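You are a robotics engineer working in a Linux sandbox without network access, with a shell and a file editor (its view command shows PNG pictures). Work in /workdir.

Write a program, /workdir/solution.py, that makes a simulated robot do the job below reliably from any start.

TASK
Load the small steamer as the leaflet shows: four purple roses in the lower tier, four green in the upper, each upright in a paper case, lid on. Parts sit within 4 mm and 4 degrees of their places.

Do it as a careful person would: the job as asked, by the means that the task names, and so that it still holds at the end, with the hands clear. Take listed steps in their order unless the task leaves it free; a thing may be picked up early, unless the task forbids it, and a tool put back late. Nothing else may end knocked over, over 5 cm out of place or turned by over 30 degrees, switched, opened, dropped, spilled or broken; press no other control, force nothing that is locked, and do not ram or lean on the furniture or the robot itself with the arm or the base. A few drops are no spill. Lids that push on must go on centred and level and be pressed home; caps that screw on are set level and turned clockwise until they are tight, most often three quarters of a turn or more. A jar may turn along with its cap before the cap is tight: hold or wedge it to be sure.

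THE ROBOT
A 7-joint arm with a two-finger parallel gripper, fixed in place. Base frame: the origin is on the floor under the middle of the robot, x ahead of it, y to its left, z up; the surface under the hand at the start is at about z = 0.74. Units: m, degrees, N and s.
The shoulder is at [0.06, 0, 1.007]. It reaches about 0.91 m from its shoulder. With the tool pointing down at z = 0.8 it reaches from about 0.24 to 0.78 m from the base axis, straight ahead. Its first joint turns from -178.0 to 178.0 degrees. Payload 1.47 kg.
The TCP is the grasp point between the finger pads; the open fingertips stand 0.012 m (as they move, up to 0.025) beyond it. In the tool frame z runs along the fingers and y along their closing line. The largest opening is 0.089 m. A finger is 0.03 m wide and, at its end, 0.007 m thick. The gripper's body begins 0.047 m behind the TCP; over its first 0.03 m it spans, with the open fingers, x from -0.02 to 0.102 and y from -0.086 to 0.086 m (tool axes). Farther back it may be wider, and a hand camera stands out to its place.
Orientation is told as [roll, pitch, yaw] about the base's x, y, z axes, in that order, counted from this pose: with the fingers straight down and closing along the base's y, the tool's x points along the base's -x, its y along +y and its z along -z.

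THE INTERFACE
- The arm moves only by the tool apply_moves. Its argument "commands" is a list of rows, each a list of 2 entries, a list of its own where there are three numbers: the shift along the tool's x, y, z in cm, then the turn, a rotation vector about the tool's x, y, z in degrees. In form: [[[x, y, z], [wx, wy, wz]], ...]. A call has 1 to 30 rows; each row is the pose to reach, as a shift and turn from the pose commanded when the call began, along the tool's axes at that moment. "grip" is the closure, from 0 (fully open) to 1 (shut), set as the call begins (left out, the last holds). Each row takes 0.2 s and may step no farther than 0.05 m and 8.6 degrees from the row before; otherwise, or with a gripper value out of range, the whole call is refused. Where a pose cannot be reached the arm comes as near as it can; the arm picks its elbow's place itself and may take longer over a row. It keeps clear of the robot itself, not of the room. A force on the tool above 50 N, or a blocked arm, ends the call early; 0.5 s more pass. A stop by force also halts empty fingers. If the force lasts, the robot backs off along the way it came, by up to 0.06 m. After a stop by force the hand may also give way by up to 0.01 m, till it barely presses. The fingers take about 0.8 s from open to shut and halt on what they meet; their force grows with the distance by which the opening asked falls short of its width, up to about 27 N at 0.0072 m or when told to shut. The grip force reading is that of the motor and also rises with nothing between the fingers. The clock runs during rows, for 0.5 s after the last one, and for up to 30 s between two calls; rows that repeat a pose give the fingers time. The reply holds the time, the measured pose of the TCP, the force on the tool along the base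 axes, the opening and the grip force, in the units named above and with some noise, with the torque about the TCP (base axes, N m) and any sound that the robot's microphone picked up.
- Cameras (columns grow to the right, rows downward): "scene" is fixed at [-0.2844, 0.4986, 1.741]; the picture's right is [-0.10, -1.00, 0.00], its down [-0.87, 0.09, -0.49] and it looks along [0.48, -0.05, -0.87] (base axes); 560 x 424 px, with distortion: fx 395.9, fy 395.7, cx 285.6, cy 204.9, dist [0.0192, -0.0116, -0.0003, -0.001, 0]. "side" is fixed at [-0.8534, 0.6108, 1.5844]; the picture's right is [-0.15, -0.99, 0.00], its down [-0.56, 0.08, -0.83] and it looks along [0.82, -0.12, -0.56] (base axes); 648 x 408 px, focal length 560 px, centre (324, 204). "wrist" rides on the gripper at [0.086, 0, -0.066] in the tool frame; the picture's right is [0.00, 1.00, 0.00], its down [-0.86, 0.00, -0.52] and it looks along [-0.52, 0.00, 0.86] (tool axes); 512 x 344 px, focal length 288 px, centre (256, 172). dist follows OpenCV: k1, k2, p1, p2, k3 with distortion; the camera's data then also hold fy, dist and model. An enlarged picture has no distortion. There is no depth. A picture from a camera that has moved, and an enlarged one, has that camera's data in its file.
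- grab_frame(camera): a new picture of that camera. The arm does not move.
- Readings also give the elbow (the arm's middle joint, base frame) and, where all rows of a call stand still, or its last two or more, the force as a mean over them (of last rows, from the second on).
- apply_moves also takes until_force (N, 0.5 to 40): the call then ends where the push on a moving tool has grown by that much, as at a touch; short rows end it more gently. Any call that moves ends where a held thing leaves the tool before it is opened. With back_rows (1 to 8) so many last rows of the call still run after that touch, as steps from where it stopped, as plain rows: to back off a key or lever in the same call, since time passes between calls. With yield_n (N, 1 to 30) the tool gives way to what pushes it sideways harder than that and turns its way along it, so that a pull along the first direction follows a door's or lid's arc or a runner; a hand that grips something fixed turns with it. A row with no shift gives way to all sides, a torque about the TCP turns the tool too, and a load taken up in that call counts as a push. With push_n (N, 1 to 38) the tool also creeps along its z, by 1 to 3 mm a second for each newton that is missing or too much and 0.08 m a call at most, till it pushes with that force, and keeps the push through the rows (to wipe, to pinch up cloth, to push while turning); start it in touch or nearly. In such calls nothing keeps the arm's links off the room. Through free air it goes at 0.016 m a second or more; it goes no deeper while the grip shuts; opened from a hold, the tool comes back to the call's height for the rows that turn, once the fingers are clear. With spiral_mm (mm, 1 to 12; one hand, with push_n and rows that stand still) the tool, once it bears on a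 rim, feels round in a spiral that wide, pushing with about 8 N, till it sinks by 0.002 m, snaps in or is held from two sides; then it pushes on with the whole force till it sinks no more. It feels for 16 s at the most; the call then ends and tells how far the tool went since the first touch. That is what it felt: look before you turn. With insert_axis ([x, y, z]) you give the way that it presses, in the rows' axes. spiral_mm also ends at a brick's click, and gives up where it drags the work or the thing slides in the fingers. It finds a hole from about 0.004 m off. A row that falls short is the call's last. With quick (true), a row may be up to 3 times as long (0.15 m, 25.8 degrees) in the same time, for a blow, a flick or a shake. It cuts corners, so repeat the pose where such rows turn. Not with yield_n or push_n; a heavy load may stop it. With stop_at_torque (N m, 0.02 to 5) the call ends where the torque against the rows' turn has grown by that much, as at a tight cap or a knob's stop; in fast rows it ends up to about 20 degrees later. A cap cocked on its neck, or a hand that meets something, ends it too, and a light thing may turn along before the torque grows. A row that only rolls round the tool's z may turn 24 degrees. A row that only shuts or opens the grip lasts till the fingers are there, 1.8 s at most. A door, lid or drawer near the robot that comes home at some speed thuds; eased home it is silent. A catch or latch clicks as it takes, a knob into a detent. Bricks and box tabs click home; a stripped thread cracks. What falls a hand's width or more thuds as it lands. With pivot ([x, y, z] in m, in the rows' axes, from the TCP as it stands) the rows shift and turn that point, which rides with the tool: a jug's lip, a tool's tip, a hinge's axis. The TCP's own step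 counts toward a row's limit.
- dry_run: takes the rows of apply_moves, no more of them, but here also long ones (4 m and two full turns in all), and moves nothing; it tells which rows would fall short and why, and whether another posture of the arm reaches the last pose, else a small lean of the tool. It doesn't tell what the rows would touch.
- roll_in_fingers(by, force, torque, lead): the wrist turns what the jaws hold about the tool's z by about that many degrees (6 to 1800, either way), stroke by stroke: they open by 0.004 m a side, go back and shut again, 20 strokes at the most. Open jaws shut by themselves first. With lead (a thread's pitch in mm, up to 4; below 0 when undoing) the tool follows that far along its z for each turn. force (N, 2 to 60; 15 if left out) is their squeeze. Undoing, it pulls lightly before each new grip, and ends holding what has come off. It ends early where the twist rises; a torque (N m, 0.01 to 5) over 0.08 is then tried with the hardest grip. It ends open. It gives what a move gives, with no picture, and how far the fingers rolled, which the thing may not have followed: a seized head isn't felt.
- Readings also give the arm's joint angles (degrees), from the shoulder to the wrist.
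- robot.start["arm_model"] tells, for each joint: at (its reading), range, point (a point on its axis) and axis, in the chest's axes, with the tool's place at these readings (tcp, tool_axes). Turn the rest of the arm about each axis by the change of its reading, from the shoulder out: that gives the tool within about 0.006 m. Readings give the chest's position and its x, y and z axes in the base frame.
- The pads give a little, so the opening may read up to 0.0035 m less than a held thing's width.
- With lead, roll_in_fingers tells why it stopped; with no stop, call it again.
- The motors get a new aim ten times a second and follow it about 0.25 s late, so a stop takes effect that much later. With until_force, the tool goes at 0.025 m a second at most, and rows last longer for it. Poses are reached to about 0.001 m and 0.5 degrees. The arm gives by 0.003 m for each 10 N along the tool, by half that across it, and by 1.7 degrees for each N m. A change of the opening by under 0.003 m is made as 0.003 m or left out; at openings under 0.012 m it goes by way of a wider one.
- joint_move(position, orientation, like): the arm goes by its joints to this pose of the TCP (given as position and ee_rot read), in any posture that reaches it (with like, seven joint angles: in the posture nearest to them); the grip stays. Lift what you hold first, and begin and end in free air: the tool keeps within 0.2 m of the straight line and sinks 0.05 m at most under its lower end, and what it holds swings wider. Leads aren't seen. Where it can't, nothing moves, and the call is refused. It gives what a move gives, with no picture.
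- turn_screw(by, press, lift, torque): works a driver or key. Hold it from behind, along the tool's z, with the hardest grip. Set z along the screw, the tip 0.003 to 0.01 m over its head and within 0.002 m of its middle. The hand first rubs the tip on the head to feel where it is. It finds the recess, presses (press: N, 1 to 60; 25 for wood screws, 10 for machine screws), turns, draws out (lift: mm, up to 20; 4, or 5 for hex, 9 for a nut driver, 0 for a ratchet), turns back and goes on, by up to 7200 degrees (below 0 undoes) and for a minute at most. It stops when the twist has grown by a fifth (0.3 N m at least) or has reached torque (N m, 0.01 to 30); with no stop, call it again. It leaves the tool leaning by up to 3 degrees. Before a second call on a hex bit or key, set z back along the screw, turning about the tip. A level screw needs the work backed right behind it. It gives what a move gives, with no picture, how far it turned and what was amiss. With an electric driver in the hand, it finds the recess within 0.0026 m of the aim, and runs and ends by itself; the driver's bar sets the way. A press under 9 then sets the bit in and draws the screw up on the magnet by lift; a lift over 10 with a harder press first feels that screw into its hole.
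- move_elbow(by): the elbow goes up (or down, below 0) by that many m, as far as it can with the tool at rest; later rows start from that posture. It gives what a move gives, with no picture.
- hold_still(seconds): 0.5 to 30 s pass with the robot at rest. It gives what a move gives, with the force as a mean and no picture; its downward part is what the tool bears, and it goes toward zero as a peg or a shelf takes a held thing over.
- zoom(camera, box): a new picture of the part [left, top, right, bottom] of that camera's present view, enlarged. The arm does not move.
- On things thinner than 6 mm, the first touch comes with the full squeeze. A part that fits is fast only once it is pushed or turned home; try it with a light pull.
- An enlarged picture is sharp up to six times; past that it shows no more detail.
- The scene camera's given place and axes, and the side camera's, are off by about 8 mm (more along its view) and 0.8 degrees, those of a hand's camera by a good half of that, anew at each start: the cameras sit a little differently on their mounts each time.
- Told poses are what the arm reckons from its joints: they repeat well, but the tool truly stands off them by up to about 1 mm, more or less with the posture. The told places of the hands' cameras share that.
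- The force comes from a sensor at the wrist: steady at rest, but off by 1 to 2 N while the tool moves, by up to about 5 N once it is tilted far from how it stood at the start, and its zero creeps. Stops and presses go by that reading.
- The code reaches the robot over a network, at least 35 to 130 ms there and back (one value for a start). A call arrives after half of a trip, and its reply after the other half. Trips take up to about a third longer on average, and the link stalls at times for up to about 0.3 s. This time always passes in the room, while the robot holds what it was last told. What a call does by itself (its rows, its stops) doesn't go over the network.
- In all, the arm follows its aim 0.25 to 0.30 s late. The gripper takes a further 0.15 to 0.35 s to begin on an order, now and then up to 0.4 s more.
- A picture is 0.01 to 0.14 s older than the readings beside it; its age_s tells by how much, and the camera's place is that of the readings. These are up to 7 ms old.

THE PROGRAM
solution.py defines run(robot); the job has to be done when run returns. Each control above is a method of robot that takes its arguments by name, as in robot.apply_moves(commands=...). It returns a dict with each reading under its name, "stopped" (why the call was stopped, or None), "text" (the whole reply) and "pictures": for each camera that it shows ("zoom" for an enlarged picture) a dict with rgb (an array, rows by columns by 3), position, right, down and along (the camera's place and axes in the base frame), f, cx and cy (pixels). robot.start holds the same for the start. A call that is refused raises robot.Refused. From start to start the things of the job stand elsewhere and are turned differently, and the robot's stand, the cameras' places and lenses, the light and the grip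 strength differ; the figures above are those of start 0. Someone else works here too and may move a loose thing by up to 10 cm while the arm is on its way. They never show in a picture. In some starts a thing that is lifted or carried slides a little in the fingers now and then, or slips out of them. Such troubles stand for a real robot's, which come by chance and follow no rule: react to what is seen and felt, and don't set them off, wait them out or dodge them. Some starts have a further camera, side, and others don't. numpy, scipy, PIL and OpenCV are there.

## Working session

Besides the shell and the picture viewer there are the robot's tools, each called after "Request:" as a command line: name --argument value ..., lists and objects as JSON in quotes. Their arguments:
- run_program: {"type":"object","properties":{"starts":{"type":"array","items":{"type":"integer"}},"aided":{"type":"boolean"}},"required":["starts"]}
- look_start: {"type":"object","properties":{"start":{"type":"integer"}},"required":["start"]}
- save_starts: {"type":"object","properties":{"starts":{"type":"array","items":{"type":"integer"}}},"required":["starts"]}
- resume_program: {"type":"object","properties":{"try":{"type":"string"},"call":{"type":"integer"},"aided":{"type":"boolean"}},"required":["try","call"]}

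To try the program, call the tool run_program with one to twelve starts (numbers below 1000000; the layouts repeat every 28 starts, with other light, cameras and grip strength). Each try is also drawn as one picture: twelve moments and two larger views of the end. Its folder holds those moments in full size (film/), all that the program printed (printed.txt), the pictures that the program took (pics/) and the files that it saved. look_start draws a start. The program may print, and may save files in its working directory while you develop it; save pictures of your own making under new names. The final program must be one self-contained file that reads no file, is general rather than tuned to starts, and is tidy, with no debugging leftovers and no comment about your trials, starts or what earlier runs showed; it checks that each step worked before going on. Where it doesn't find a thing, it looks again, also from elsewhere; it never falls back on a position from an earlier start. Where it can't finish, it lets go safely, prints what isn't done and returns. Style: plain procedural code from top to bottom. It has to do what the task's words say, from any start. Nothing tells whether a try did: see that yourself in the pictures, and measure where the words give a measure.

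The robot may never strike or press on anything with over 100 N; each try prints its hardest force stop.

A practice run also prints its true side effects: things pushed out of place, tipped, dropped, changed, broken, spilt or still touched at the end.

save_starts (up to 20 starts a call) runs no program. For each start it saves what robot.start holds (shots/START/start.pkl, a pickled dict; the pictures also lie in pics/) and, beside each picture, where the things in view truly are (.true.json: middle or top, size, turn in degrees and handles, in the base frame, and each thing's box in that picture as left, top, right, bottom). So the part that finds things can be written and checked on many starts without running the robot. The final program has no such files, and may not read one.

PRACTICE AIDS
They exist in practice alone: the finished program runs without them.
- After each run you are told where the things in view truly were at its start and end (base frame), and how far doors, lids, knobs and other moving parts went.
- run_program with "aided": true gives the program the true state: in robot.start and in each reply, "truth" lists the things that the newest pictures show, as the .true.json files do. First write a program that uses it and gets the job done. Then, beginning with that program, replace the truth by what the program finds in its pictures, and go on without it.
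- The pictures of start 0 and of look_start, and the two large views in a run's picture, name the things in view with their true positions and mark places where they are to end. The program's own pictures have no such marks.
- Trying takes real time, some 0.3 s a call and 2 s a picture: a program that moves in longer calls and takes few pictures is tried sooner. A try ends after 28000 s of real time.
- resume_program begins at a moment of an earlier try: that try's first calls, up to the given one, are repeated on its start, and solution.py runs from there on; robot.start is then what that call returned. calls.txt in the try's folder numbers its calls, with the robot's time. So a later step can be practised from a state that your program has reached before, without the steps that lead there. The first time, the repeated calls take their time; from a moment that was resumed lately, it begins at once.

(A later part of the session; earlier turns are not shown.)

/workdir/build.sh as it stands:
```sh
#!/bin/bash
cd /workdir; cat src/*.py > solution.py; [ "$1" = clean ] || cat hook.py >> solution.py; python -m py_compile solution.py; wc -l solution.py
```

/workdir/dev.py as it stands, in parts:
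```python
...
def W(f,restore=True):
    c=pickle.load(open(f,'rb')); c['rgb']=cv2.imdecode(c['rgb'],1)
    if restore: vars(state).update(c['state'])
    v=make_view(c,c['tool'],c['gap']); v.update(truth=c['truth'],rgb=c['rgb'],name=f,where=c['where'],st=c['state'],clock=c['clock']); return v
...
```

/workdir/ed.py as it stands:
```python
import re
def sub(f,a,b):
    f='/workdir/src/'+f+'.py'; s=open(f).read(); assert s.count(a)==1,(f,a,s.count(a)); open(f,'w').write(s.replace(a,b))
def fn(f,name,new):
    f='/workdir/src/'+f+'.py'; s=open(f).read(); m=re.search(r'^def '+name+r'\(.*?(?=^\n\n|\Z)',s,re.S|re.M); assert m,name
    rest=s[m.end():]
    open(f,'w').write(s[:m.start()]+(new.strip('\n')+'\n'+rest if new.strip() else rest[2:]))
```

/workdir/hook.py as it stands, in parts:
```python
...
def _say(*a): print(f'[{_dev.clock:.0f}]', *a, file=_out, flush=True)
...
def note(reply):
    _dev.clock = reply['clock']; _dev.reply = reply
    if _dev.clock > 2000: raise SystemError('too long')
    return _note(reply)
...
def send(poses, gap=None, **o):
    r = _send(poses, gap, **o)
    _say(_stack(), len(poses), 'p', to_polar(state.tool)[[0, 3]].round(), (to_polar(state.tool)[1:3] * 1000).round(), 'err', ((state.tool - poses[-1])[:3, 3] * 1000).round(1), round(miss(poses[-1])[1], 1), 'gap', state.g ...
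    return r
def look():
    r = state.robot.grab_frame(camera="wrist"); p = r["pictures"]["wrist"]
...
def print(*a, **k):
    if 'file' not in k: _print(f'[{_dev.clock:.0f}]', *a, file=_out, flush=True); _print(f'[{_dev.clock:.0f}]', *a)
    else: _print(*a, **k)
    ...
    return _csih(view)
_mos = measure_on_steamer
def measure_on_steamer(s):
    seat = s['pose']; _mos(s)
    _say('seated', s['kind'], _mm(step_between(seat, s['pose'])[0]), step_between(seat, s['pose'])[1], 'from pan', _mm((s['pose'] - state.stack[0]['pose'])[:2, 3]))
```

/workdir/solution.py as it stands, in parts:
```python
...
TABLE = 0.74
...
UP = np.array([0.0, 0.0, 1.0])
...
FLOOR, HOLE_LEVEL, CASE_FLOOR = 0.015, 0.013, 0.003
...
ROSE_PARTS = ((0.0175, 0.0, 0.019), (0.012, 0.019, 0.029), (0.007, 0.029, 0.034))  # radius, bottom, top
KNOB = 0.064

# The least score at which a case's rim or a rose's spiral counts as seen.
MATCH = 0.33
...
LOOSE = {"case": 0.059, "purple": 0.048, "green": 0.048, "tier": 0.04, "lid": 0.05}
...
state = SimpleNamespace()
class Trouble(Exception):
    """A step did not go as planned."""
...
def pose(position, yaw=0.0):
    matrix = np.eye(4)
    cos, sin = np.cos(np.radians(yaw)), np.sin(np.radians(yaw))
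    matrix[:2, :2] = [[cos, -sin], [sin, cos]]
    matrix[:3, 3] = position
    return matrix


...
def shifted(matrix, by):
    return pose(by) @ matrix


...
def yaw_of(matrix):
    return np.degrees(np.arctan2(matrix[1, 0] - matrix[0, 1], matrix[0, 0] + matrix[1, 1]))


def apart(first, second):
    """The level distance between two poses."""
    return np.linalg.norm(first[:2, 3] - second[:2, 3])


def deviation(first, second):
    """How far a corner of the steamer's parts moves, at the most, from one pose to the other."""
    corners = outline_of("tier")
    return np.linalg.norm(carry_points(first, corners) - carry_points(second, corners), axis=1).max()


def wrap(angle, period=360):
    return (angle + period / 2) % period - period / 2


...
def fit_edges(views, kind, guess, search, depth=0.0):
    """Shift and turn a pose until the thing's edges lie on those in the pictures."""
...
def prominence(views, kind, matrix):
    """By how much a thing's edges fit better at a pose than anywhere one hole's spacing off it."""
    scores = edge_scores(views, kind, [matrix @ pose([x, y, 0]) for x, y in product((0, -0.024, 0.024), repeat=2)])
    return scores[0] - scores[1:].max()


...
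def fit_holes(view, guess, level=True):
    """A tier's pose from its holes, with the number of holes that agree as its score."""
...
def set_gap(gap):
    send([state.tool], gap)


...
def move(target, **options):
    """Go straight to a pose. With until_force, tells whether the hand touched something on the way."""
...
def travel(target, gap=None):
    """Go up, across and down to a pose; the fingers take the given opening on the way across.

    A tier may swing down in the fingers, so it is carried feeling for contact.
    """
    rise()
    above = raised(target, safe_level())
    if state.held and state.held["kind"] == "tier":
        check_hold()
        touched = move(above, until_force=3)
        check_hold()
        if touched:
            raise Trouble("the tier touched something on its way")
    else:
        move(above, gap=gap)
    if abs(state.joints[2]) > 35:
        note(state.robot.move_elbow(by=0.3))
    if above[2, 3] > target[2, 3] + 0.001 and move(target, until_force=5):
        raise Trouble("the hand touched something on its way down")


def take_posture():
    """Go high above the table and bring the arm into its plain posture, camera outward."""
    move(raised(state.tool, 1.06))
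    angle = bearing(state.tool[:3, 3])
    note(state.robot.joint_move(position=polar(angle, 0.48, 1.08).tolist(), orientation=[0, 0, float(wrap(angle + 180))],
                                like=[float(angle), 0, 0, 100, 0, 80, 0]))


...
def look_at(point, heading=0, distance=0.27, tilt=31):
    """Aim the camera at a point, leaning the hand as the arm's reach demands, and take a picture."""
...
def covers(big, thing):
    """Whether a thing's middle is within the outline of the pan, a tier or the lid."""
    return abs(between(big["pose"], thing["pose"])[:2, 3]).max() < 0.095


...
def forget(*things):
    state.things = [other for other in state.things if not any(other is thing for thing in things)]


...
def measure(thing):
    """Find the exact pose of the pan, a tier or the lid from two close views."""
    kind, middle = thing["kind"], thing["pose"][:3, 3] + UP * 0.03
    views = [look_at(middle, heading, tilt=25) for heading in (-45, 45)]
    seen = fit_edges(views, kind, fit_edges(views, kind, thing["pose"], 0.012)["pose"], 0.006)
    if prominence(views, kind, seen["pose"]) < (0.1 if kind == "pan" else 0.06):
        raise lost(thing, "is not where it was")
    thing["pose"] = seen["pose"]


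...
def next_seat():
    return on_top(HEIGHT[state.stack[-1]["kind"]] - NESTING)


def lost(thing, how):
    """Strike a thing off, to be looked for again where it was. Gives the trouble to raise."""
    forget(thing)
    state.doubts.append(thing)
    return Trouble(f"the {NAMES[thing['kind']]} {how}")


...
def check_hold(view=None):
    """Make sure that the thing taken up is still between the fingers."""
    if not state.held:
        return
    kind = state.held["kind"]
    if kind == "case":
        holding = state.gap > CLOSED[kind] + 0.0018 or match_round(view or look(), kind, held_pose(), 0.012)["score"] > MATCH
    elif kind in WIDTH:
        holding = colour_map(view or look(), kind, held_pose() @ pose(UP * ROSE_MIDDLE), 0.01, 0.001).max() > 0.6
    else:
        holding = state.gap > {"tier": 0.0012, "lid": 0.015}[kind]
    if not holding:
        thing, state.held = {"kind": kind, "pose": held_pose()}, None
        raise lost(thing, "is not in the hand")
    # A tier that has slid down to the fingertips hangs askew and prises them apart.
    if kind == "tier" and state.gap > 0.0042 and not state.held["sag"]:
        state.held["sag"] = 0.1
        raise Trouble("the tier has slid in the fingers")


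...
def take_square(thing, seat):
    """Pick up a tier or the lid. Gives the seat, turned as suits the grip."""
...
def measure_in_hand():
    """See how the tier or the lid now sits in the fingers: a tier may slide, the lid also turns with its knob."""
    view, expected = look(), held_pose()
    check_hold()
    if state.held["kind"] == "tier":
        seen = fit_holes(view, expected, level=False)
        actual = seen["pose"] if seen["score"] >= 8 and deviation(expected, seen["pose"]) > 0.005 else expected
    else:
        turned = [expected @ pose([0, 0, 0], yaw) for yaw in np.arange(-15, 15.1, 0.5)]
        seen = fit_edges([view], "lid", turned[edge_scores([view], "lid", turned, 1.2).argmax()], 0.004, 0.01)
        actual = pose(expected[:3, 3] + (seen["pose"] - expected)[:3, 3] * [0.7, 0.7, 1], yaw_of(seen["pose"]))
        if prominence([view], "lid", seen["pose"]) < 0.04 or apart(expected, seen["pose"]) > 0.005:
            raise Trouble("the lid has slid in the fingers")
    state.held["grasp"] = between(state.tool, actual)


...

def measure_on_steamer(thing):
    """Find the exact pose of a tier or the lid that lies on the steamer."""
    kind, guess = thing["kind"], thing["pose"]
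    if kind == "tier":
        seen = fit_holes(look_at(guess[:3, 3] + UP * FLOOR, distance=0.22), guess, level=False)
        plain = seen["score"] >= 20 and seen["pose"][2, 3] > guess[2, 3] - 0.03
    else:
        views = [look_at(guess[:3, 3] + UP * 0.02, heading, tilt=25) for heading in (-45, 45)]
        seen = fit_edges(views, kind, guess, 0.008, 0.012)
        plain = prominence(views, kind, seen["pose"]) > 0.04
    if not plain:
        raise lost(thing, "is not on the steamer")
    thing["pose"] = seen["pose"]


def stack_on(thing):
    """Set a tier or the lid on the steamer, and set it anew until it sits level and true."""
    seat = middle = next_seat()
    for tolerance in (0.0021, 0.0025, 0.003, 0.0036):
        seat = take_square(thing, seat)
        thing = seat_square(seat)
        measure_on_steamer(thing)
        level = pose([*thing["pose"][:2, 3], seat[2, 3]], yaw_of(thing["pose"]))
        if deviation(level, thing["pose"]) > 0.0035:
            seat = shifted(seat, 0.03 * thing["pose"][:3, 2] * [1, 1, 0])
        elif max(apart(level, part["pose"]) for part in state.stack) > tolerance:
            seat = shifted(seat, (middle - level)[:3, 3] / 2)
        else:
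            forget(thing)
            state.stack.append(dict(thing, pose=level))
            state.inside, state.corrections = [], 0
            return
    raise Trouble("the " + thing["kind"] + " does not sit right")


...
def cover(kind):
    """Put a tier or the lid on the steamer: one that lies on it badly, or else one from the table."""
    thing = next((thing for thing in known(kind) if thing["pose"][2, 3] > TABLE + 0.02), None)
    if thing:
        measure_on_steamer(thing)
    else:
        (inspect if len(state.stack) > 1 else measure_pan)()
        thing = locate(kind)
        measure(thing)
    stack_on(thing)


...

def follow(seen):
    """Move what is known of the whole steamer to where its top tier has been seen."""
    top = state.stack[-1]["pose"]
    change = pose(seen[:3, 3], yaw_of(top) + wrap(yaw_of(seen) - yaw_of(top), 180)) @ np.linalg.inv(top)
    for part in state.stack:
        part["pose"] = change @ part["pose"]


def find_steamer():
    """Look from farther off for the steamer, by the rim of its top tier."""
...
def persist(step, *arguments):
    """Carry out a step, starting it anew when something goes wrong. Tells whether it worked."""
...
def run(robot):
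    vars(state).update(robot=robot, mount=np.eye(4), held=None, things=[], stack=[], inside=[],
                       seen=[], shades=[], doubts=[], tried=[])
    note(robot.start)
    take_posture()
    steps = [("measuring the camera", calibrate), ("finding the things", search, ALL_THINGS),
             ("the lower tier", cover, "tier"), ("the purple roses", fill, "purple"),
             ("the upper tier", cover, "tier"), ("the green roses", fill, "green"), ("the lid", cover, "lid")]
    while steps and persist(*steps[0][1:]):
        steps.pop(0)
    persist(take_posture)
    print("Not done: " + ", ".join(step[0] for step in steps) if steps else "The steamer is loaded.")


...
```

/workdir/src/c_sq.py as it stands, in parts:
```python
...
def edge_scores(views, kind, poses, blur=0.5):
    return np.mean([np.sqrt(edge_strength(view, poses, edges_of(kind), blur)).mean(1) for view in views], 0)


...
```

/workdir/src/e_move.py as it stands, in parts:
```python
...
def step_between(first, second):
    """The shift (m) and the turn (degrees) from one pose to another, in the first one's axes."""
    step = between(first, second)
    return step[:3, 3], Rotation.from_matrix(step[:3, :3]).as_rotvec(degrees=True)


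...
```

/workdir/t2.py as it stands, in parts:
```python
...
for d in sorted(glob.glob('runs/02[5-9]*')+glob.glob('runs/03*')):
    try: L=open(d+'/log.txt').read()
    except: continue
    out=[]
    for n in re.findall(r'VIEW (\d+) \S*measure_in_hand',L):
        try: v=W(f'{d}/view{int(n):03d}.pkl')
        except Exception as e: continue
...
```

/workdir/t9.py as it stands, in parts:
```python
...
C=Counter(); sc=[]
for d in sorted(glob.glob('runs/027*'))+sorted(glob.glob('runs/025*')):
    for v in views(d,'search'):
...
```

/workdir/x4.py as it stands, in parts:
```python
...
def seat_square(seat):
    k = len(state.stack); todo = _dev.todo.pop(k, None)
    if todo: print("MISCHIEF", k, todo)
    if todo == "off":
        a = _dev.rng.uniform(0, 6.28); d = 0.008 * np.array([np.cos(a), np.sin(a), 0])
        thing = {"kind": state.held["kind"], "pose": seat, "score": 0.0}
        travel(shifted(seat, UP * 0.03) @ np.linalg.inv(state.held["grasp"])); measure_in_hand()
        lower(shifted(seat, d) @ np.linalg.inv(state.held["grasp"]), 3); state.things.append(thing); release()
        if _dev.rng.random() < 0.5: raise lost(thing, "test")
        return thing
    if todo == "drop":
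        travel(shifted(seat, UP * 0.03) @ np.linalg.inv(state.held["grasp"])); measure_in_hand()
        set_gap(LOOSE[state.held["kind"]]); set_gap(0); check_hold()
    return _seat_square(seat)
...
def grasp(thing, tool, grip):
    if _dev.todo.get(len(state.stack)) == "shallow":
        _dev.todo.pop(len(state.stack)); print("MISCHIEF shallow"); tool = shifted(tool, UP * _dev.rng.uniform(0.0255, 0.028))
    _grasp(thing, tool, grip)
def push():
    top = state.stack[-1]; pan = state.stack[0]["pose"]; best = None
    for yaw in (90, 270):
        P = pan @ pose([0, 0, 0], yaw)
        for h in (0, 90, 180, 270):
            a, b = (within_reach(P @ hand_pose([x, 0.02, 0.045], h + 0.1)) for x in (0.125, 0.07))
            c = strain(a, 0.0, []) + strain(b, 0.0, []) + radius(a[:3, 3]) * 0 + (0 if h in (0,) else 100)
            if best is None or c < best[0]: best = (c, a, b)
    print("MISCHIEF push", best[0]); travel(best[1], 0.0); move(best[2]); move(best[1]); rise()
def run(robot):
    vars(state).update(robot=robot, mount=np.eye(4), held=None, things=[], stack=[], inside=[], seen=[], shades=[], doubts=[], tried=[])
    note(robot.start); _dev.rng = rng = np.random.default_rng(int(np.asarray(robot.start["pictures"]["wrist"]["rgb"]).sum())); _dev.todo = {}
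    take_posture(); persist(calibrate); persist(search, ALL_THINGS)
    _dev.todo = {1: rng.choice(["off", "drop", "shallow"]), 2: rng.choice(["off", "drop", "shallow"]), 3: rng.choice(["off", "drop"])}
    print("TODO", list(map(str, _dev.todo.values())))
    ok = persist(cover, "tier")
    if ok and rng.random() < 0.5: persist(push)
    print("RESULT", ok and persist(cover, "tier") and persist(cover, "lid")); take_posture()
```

View /workdir/v/t.png

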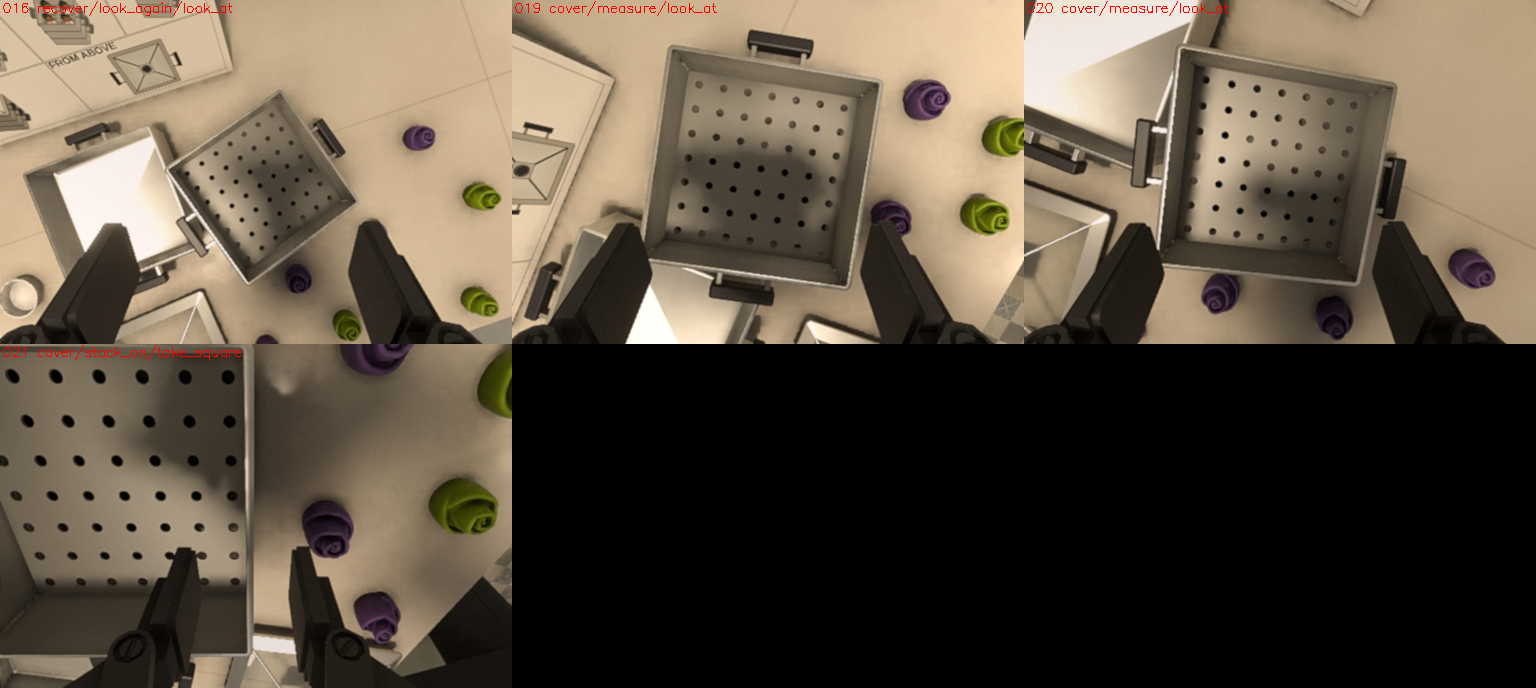

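```bash
cd /workdir && cat > e2.py <<'E'
from ed import *
sub('e_move','''    if prominence(views, kind, seen["pose"]) < (0.1 if kind == "pan" else 0.06):
''','''    if kind == "tier":
        holes = fit_holes(views[1], seen["pose"], level=False)
        leans = holes["score"] >= 20 and holes["pose"][2, 2] < np.cos(np.radians(2))
        seen = fit_edges(views, kind, holes["pose"], 0.004) if leans else seen
    if prominence(views, kind, seen["pose"]) < (0.1 if kind == "pan" else 0.06):
''')
sub('e_move','''        touched = move(above, until_force=3)
        check_hold()
        if touched:
            raise Trouble("the tier touched something on its way")
''','''        touched = move(above, until_force=3)
        check_hold()
        if touched:
            state.held["sag"] = SAG
            raise Trouble("the tier touched something on its way")
''')
sub('f_job','''state.gap > 0.0042 and not state.held["sag"]:
        state.held["sag"] = 0.1''','''state.gap > 0.0038 and not state.held["sag"]:
        state.held["sag"] = SAG''')
sub('a_head','''KNOB = 0.064
''','''KNOB = 0.064
SAG = 0.1  # how much lower a tier reaches when it hangs askew from the fingertips
''')
fn('f_job','measure_on_steamer','''
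def measure_on_steamer(thing):
    """Find the exact pose of a tier or the lid on the steamer. Tells whether it has sunk level into its seat."""
    kind, guess, seat = thing["kind"], thing["pose"], next_seat()
    if kind == "tier":
        seen = fit_holes(look_at(guess[:3, 3] + UP * FLOOR, distance=0.22), guess, level=False)
        plain = seen["score"] >= 20 and seen["pose"][2, 3] > seat[2, 3] - 0.03
    else:
        views = [look_at(guess[:3, 3] + UP * 0.02, heading, tilt=25) for heading in (-45, 45)]
        seen = fit_edges(views, kind, guess, 0.008, 0.012)
        plain = prominence(views, kind, seen["pose"]) > 0.04
    if not plain:
        raise lost(thing, "is not on the steamer")
    level = pose([*seen["pose"][:2, 3], seat[2, 3]], yaw_of(seen["pose"]))
    sunk = deviation(level, seen["pose"]) < 0.0035
    thing["pose"] = level if sunk else seen["pose"]
    # The seat leaves a tier little play: if it sits far off, the whole steamer has shifted.
    if sunk and kind == "tier" and apart(level, seat) > 0.0045:
        follow(level)
    return sunk
''')
fn('f_job','stack_on','''
def stack_on(thing):
    """Set a tier or the lid on the steamer, and set it anew until it sits level and true."""
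    seat = next_seat()
    for tolerance in (0.0021, 0.0025, 0.003, 0.0036):
        seat = take_square(thing, seat)
        thing = seat_square(seat)
        if not measure_on_steamer(thing):
            seat = shifted(seat, 0.03 * thing["pose"][:3, 2] * [1, 1, 0])
        elif max(apart(thing["pose"], part["pose"]) for part in state.stack) > tolerance:
            seat = shifted(seat, (next_seat() - thing["pose"])[:3, 3] / 2)
        else:
            forget(thing)
            state.stack.append(thing)
            state.inside, state.corrections = [], 0
            return
    raise Trouble("the " + thing["kind"] + " does not sit right")
''')
fn('f_job','follow','')
sub('e_move','''def lost(thing, how):''','''def follow(seen):
    """Shift and turn what is known of the whole steamer, so that its top part lines up with this pose."""
    top = state.stack[-1]["pose"]
    change = pose([*seen[:2, 3], top[2, 3]], yaw_of(top) + wrap(yaw_of(seen) - yaw_of(top), 90)) @ np.linalg.inv(top)
    for part in state.stack:
        part["pose"] = change @ part["pose"]


def lost(thing, how):''')
sub('f_job','''if thing["pose"][2, 3] > TABLE + 0.02), None)''','''if state.stack and covers(state.stack[0], thing)), None)''')
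E
python e2.py && python - <<'E'
s=open('/workdir/hook.py').read()
s=s.replace("seat = s['pose']; _mos(s)","seat = s['pose']; r = _mos(s)").replace("""_say('seated', s['kind'],""","""_say('seated', r, s['kind'],""")+"    return r\n"
open('/workdir/hook.py','w').write(s)
s=open('/workdir/x4.py').read()
s=s.replace('for x in (0.125, 0.07))','for x in (0.15, 0.075))').replace('persist(push)','push()')
s=s.replace('''set_gap(LOOSE[state.held["kind"]]); set_gap(0); check_hold()''','''move(shifted(state.tool, np.array([*_dev.rng.uniform(-0.006, 0.006, 2), 0.0 if _dev.rng.random() < 0.4 else 0.01]))); set_gap(LOOSE[state.held["kind"]]); set_gap(0); check_hold()''')
s=s.replace('take_posture()\n','persist(take_posture)\n') if False else s
s=s.replace('persist(cover, "lid")); take_posture()','persist(cover, "lid")); persist(take_posture)')
s=s.replace('_dev.rng.uniform(0.0255, 0.028)','_dev.rng.uniform(0.022, 0.026)')
open('/workdir/x4.py','w').write(s)
E
./build.sh; sed -i 's/_dev.clock > 2000/_dev.clock > 900/' solution.py; cat x4.py >> solution.py; ./L 039_start5 335 380; ./L 039_start4 195 360 | grep -v "travel\|grasp"
```

```text
1492 solution.py
[337] seat_square/travel/move 16 p [ 38. -38.] [ 625. 1024.] err [ 0.2 0.1 -0.4] 0.3 gap 0.0297 27.6 F [-0.3, -0.2, -2.6] 
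[339] seat_square/travel/move 4 p [ 38. -38.] [ 625. 1020.] err [-0. -0.2 0.3] 0.2 gap 0.0297 27.7 F [-0.3, 0.1, -2.1] 
[339] VIEW 50 seat_square/measure_in_hand
[340] seat_square/set_gap 1 p [ 38. -38.] [ 625. 1020.] err [0.1 0. 0.2] 0.0 gap 0.0499 0.1 F [-0.5, 0.3, 0.4] 
[342] seat_square/set_gap 1 p [ 38. -38.] [ 625. 1020.] err [ 0. 0. -0.2] 0.0 gap 0.0 20.0 F [-0.5, 0.3, 0.5] 
[342] Setback: the lid is not in the hand
[344] rerise/move 6 p [ 38. -38.] [ 625. 1062.] err [-0.2 0.2 0.2] 0.0 gap 0.0 20.1 F [-0.5, 0.2, -0.1] 
[346] relook_again/look_at/travel/move 11 p [38. -0.] [ 586. 1060.] err [-0. -0.3 0.2] 0.1 gap 0.0889 0.1 F [0.6, -1.3, -0.1] 
[346] VIEW 51 relook_again/look_at
[349] relook_again/look_at/travel/move 8 p [38. -0.] [ 586. 1162.] err [-0.1 0.2 0.6] 0.3 gap 0.0889 0.0 F [0.5, -1.5, -0.7] 
[349] VIEW 52 relook_again/look_at
[352] measure_on_steamer/measure_on_steamer/look_at/travel/move 11 p [ 40. -46.] [ 609. 1104.] err [ 0.5 0.5 -1. ] 0.6 gap 0.0889 0.1 F [0.4, -0.7, 0.2] 
[352] VIEW 53 measure_on_steamer/measure_on_steamer/look_at
[357] measure_on_steamer/measure_on_steamer/look_at/travel/move 19 p [37. 46.] [ 608. 1106.] err [-0.3 -0.1 0.6] 0.6 gap 0.0889 0.0 F [-0.3, -1.4, -0.2] 
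[357] VIEW 54 measure_on_steamer/measure_on_steamer/look_at
[357] seated lid [ 1.7 -0.3 0.6] [0. 0. 0.49] from pan [ 1.2 -0.2]
[360] take_square/travel/move 11 p [38. 7.] [ 625. 1045.] err [-0.5 -0.1 -0.2] 0.1 gap 0.0499 0.0 F [-0.7, 0.3, -0.2] 
[360] VIEW 55 take_square
[363] take_square/grasp/grasp/lower/move 6 p [38. 8.] [625. 993.] err [-0.3 -0.2 -0.1] 0.1 gap 0.0499 0.2 F [-0.3, 0.2, 0.2] 
[364] take_square/grasp/grasp/lower/move 3 p [38. 8.] [625. 990.] err [-0.1 -0.3 -0.2] 0.1 gap 0.0499 0.0 F [-0.2, 0.2, 0.2] 
[366] take_square/grasp/grasp/close_on/set_gap 1 p [38. 8.] [625. 990.] err [-0.2 0.2 0.6] 0.1 gap 0.0299 27.7 F [-0.8, 0.2, 0.4] 
[370] take_square/move 7 p [38. 8.] [ 625. 1020.] err [ 0.6 0.2 -0.5] 0.0 gap 0.0299 27.8 F [-0.1, 0.0, -2.7] 
[371] seat_square/travel/rise/move 4 p [38. 8.] [ 625. 1025.] err [ 0. 0. -0.] 0.1 gap 0.0299 27.8 F [-0.6, -0.1, -2.4] 
[372] seat_square/travel/move 3 p [38. 7.] [ 625. 1025.] err [ 0.2 -0. 0.2] 0.2 gap 0.0299 27.3 F [-0.5, -0.2, -2.5] 
[374] seat_square/travel/move 4 p [38. 7.] [ 626. 1019.] err [0.4 0.1 0.2] 0.2 gap 0.0299 28.3 F [-0.4, -0.1, -2.5] 
[374] VIEW 56 seat_square/measure_in_hand
[374] Setback: the lid has slid in the fingers
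[375] reput_down/travel/rise/move 4 p [38. 7.] [ 625. 1025.] err [-0.5 -0.6 -0.1] 0.0 gap 0.0299 28.0 F [-0.4, -0.2, -2.4] 
[376] reput_down/travel/move 2 p [38. 8.] [ 625. 1025.] err [-0.4 0.5 0. ] 0.3 gap 0.0299 27.7 F [-0.2, 0.1, -2.1] 
[379] reput_down/lower/move 7 p [38. 8.] [625. 993.] err [0.1 0.4 0.1] 0.3 gap 0.0299 27.8 F [-0.8, 0.0, -2.3] 
[380] reput_down/lower/move 3 p [38. 7.] [625. 990.] err [ 0.1 -0.3 0.6] 0.2 gap 0.0299 27.9 F [-0.5, 0.4, -1.0] 
[201] take_square/move 7 p [ 14. -57.] [771. 838.] err [ 0.4 -1. 0.5] 0.4 gap 0.0032 19.4 F [-0.2, -0.5, -3.4] 
[201] MISCHIEF 2 off
[226] VIEW 30 seat_square/measure_in_hand
[228] seat_square/lower/move 7 p [ 49. -94.] [610. 929.] err [ 0.7 -2.2 8. ] 0.5 gap 0.0032 19.5 F [-0.3, -0.4, -2.5] stopped in row 6: the force on the tool changed by as much as was asked; the comma
[230] seat_square/release/release/set_gap 1 p [ 49. -94.] [610. 929.] err [ 0.7 -0.1 0. ] 0.1 gap 0.04 0.0 F [-0.1, -0.6, -0.1] 
[232] seat_square/release/release/rise/move 6 p [ 49. -94.] [610. 976.] err [ 0. -0.5 -0.7] 0.1 gap 0.04 0.1 F [0.1, -0.7, -0.3] 
[237] VIEW 31 measure_on_steamer/measure_on_steamer/look_at
[237] seated tier [ 7.4 -1.6 5.5] [ 0.47 -3.75 -0.34] from pan [-4.9 7.2]
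[242] VIEW 32 take_square
[253] take_square/move 7 p [49. 86.] [610. 954.] err [-0.3 -0.7 -0.2] 0.2 gap 0.0032 19.4 F [-0.1, -0.2, -3.3] 
[257] VIEW 33 seat_square/measure_in_hand
[259] seat_square/settle/move 5 p [48. 87.] [609. 934.] err [ 0. -0. 0.4] 0.3 gap 0.0032 19.5 F [-0.3, -0.3, -3.0] 
[261] seat_square/lower/move 5 p [48. 87.] [610. 920.] err [ 0.4 0.7 -0.1] 0.5 gap 0.0028 19.5 F [-0.5, 0.1, -2.5] 
[262] seat_square/lower/move 3 p [48. 87.] [609. 919.] err [-0.2 0.4 2. ] 0.4 gap 0.0032 19.7 F [-0.9, 0.4, 0.1] 
[263] seat_square/move 5 p [48. 87.] [609. 919.] err [-0.3 0.1 9.1] 0.2 gap 0.0032 19.3 F [-0.8, 0.0, -1.7] stopped in row 3: the force on the tool changed by as much as was asked; the commanded pose 
[265] seat_square/release/release/set_gap 1 p [48. 86.] [609. 919.] err [ 0.1 -0.2 -0.1] 0.6 gap 0.04 0.1 F [-0.3, -0.5, -0.1] 
[267] seat_square/release/release/rise/move 6 p [48. 87.] [609. 972.] err [-0.1 -0.5 -0.2] 0.0 gap 0.04 0.1 F [-0.2, -0.4, -0.2] 
[271] VIEW 34 measure_on_steamer/measure_on_steamer/look_at
[271] seated tier [ 0.5 -0.5 -0.3] [ 0.51 0.04 -0.37] from pan [0.8 0.3]
[276] VIEW 35 take_square
[287] take_square/move 7 p [48. 86.] [609. 948.] err [ 0.1 0.4 -0.4] 0.5 gap 0.0032 19.7 F [-0.2, -0.3, -3.3] 
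[291] VIEW 36 seat_square/measure_in_hand
[293] seat_square/settle/move 5 p [48. 87.] [609. 934.] err [ 0.1 -0.2 -0.2] 0.2 gap 0.0032 20.2 F [-0.1, -0.5, -3.3] 
[295] seat_square/lower/move 5 p [48. 87.] [609. 920.] err [-0.6 0.6 0.5] 0.4 gap 0.0032 19.5 F [-0.4, -0.7, -3.2] 
[296] seat_square/lower/move 3 p [48. 87.] [609. 919.] err [0.5 0.1 2. ] 0.5 gap 0.0028 19.4 F [-0.7, -0.4, 0.9] 
[297] seat_square/move 5 p [48. 87.] [609. 919.] err [ 0.4 -0.3 9. ] 0.4 gap 0.0028 19.9 F [-0.4, -0.6, -1.2] stopped in row 3: the force on the tool changed by as much as was asked; the commanded pos
[299] seat_square/release/release/set_gap 1 p [48. 87.] [609. 919.] err [0.1 0.2 0.1] 0.7 gap 0.04 0.1 F [0.0, -0.3, -0.2] 
[301] seat_square/release/release/rise/move 6 p [48. 87.] [609. 972.] err [ 0. 0.1 -0.1] 0.0 gap 0.04 0.1 F [-0.2, -0.7, -0.2] 
[306] VIEW 37 measure_on_steamer/measure_on_steamer/look_at
[306] seated tier [-0.9 -0.9 -0.3] [ 0.39 0. -0.25] from pan [ 1.2 -0. ]
[311] VIEW 38 take_square
[321] take_square/move 7 p [48. 87.] [609. 948.] err [ 0.1 -0.7 -0.2] 0.5 gap 0.0032 19.8 F [-0.2, -0.7, -3.4] 
[325] VIEW 39 seat_square/measure_in_hand
[327] seat_square/settle/move 5 p [48. 86.] [609. 934.] err [ 0.2 -0.2 -0.3] 0.4 gap 0.0032 20.0 F [-0.1, -0.6, -3.2] 
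[329] seat_square/lower/move 5 p [48. 87.] [609. 920.] err [-0.1 0.2 0.5] 0.3 gap 0.0028 19.7 F [0.0, -0.5, -2.6] 
[330] seat_square/lower/move 3 p [48. 87.] [609. 919.] err [0.3 0.6 1.6] 0.2 gap 0.0032 19.4 F [-0.8, -0.7, 0.8] 
[331] seat_square/move 4 p [48. 87.] [609. 918.] err [0.1 0.1 8.5] 0.2 gap 0.0028 19.7 F [-0.5, -0.8, -1.1] stopped in row 2: the force on the tool changed by as much as was asked; the commanded pose 
[333] seat_square/release/release/set_gap 1 p [48. 87.] [609. 918.] err [0. 0. 0.] 0.0 gap 0.04 0.1 F [-0.5, -0.6, 0.0] 
[335] seat_square/release/release/rise/move 6 p [48. 87.] [609. 972.] err [0.3 0.2 0.4] 0.3 gap 0.04 0.1 F [-0.1, -0.5, -0.2] 
[339] VIEW 40 measure_on_steamer/measure_on_steamer/look_at
[339] seated tier [-0.3 -0.5 -0.2] [ 0.49 0.08 -0.44] from pan [-0.5 0.6]
[340] VIEW 41 inspect/inspect/look_at
[344] VIEW 42 measure/look_at
[350] VIEW 43 measure/look_at
[357] VIEW 44 take_square
```

```bash
cd /workdir && cat > t5.py <<'E'
from dev import *
import re
for d in sorted(glob.glob('runs/027*')+glob.glob('runs/03[89]*')):
    L=open(d+'/log.txt').read(); out=[]
    for n in re.findall(r'VIEW (\d+) \S*measure_in_hand',L):
        view=W(f'{d}/view{int(n):03d}.pkl')
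        if state.held['kind']!='lid': continue
        expected=view['tool']@state.held['grasp']
        turned = [expected @ pose([0, 0, 0], yaw) for yaw in np.arange(-15, 15.1, 0.5)]
        seen = fit_edges([view], "lid", turned[edge_scores([view], "lid", turned, 1.2).argmax()], 0.004, 0.01)
        out.append(f"{n}: p {prominence([view],'lid',seen['pose']):.3f} s {seen['score']:.2f} {step_between(expected,seen['pose'])[0]*1000} {step_between(expected,seen['pose'])[1][2]:.1f}")
    print(d[5:],' | '.join(out))
E
python t5.py
```

```text
027_start26 100: p 0.103 s 0.32 [ 0.22 -0.66 -0.25] 0.1
027_start28 106: p 0.107 s 0.30 [ 0.67 -0.33 -0.15] 0.7
027_start29 127: p 0.064 s 0.22 [ 0.26  0.17 -0.  ] -0.1
027_start30 126: p 0.130 s 0.31 [ 1.46 -1.04 -1.42] 0.1
027_start32 112: p 0.131 s 0.31 [-0.75 -0.54 -2.5 ] 0.1
027_start33 113: p 0.140 s 0.32 [ 1.7  -1.01 -0.6 ] 0.4
027_start34 114: p 0.090 s 0.28 [ 0.18 -1.59 -0.5 ] 0.5
027_start35 106: p 0.095 s 0.32 [ 0.69 -0.47  0.25] -0.6
027_start39 104: p 0.069 s 0.24 [-0.45 -0.58 -0.15] 1.8
027_start47 112: p 0.119 s 0.28 [-0.41 -0.91 -0.42] 0.0
027_start49 129: p 0.076 s 0.23 [ 0.39 -0.7  -1.07] 0.6
027_start52 120: p 0.081 s 0.24 [-0.02  0.92 -0.07] 0.8
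038_start62 103: p 0.109 s 0.27 [ 1.18 -0.51 -0.42] -0.1
038_start64 116: p 0.141 s 0.31 [ 0.27 -0.09 -0.43] 0.6
038_start66 
038_start68 104: p 0.089 s 0.25 [-0.89 -0.54 -1.27] 0.4
038_start70 102: p 0.126 s 0.29 [-0.14  0.44 -0.08] -0.4
038_start71 117: p 0.094 s 0.25 [ 0.84 -1.14  0.  ] -0.2
038_start72 106: p 0.089 s 0.25 [ 0.37 -0.01 -0.43] 2.9
038_start73 116: p 0.130 s 0.27 [ 0.26  0.61 -0.25] 1.1
038_start74 
038_start75 124: p 0.134 s 0.32 [-0.63 -0.02 -1.  ] -0.0
039_start1 46: p 0.081 s 0.23 [-0.43 -0.39 -1.  ] -0.1 | 52: p 0.085 s 0.27 [-0.13 -0.33 -2.3 ] 0.3
039_start10 53: p 0.073 s 0.23 [ 0.24  0.31 -0.35] 0.5 | 59: p 0.080 s 0.24 [ 0.12 -0.11 -0.08] -0.2
039_start2 
039_start4 45: p 0.116 s 0.28 [ 0.04 -0.84 -0.25] -0.2 | 51: p 0.066 s 0.19 [0.79 3.84 2.4 ] 1.6 | 55: p 0.094 s 0.28 [ 0.86 -1.48 -2.4 ] -0.4 | 59: p 0.094 s 0.25 [ 1.07 -2.71  0.  ] 0.2
039_start5 50: p 0.085 s 0.30 [ 0.49 -0.67 -1.35] 0.3 | 56: p 0.036 s 0.20 [ 0.15 -0.42 -0.25] -2.0 | 60: p 0.080 s 0.26 [0.14 0.08 0.  ] -0.3
039_start6 41: p 0.127 s 0.29 [ 1.29 -0.72 -0.43] -0.0 | 47: p 0.075 s 0.23 [ 0.63 -3.31  0.07] -0.8 | 51: p 0.088 s 0.24 [ 1.24 -0.04 -3.77] 0.2
039_start66 54: p 0.115 s 0.31 [ 1.38 -1.14 -0.  ] 0.0 | 60: p 0.117 s 0.32 [1.48 0.91 0.25] 0.0
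039_start7 47: p 0.116 s 0.28 [ 1.52 -1.63 -0.15] -1.1 | 51: p 0.125 s 0.29 [ 0.47 -1.42 -3.  ] 0.3
039_start74 
039_start9 
```

```bash
cd /workdir && python - <<'E'
from ed import *
sub('f_job','seen["pose"]) < 0.04 or apart(expected','seen["pose"]) < 0.02 or apart(expected')
E
./build.sh; sed -i 's/_dev.clock > 2000/_dev.clock > 900/' solution.py; cat x4.py >> solution.py
```

```text
1492 solution.py
```

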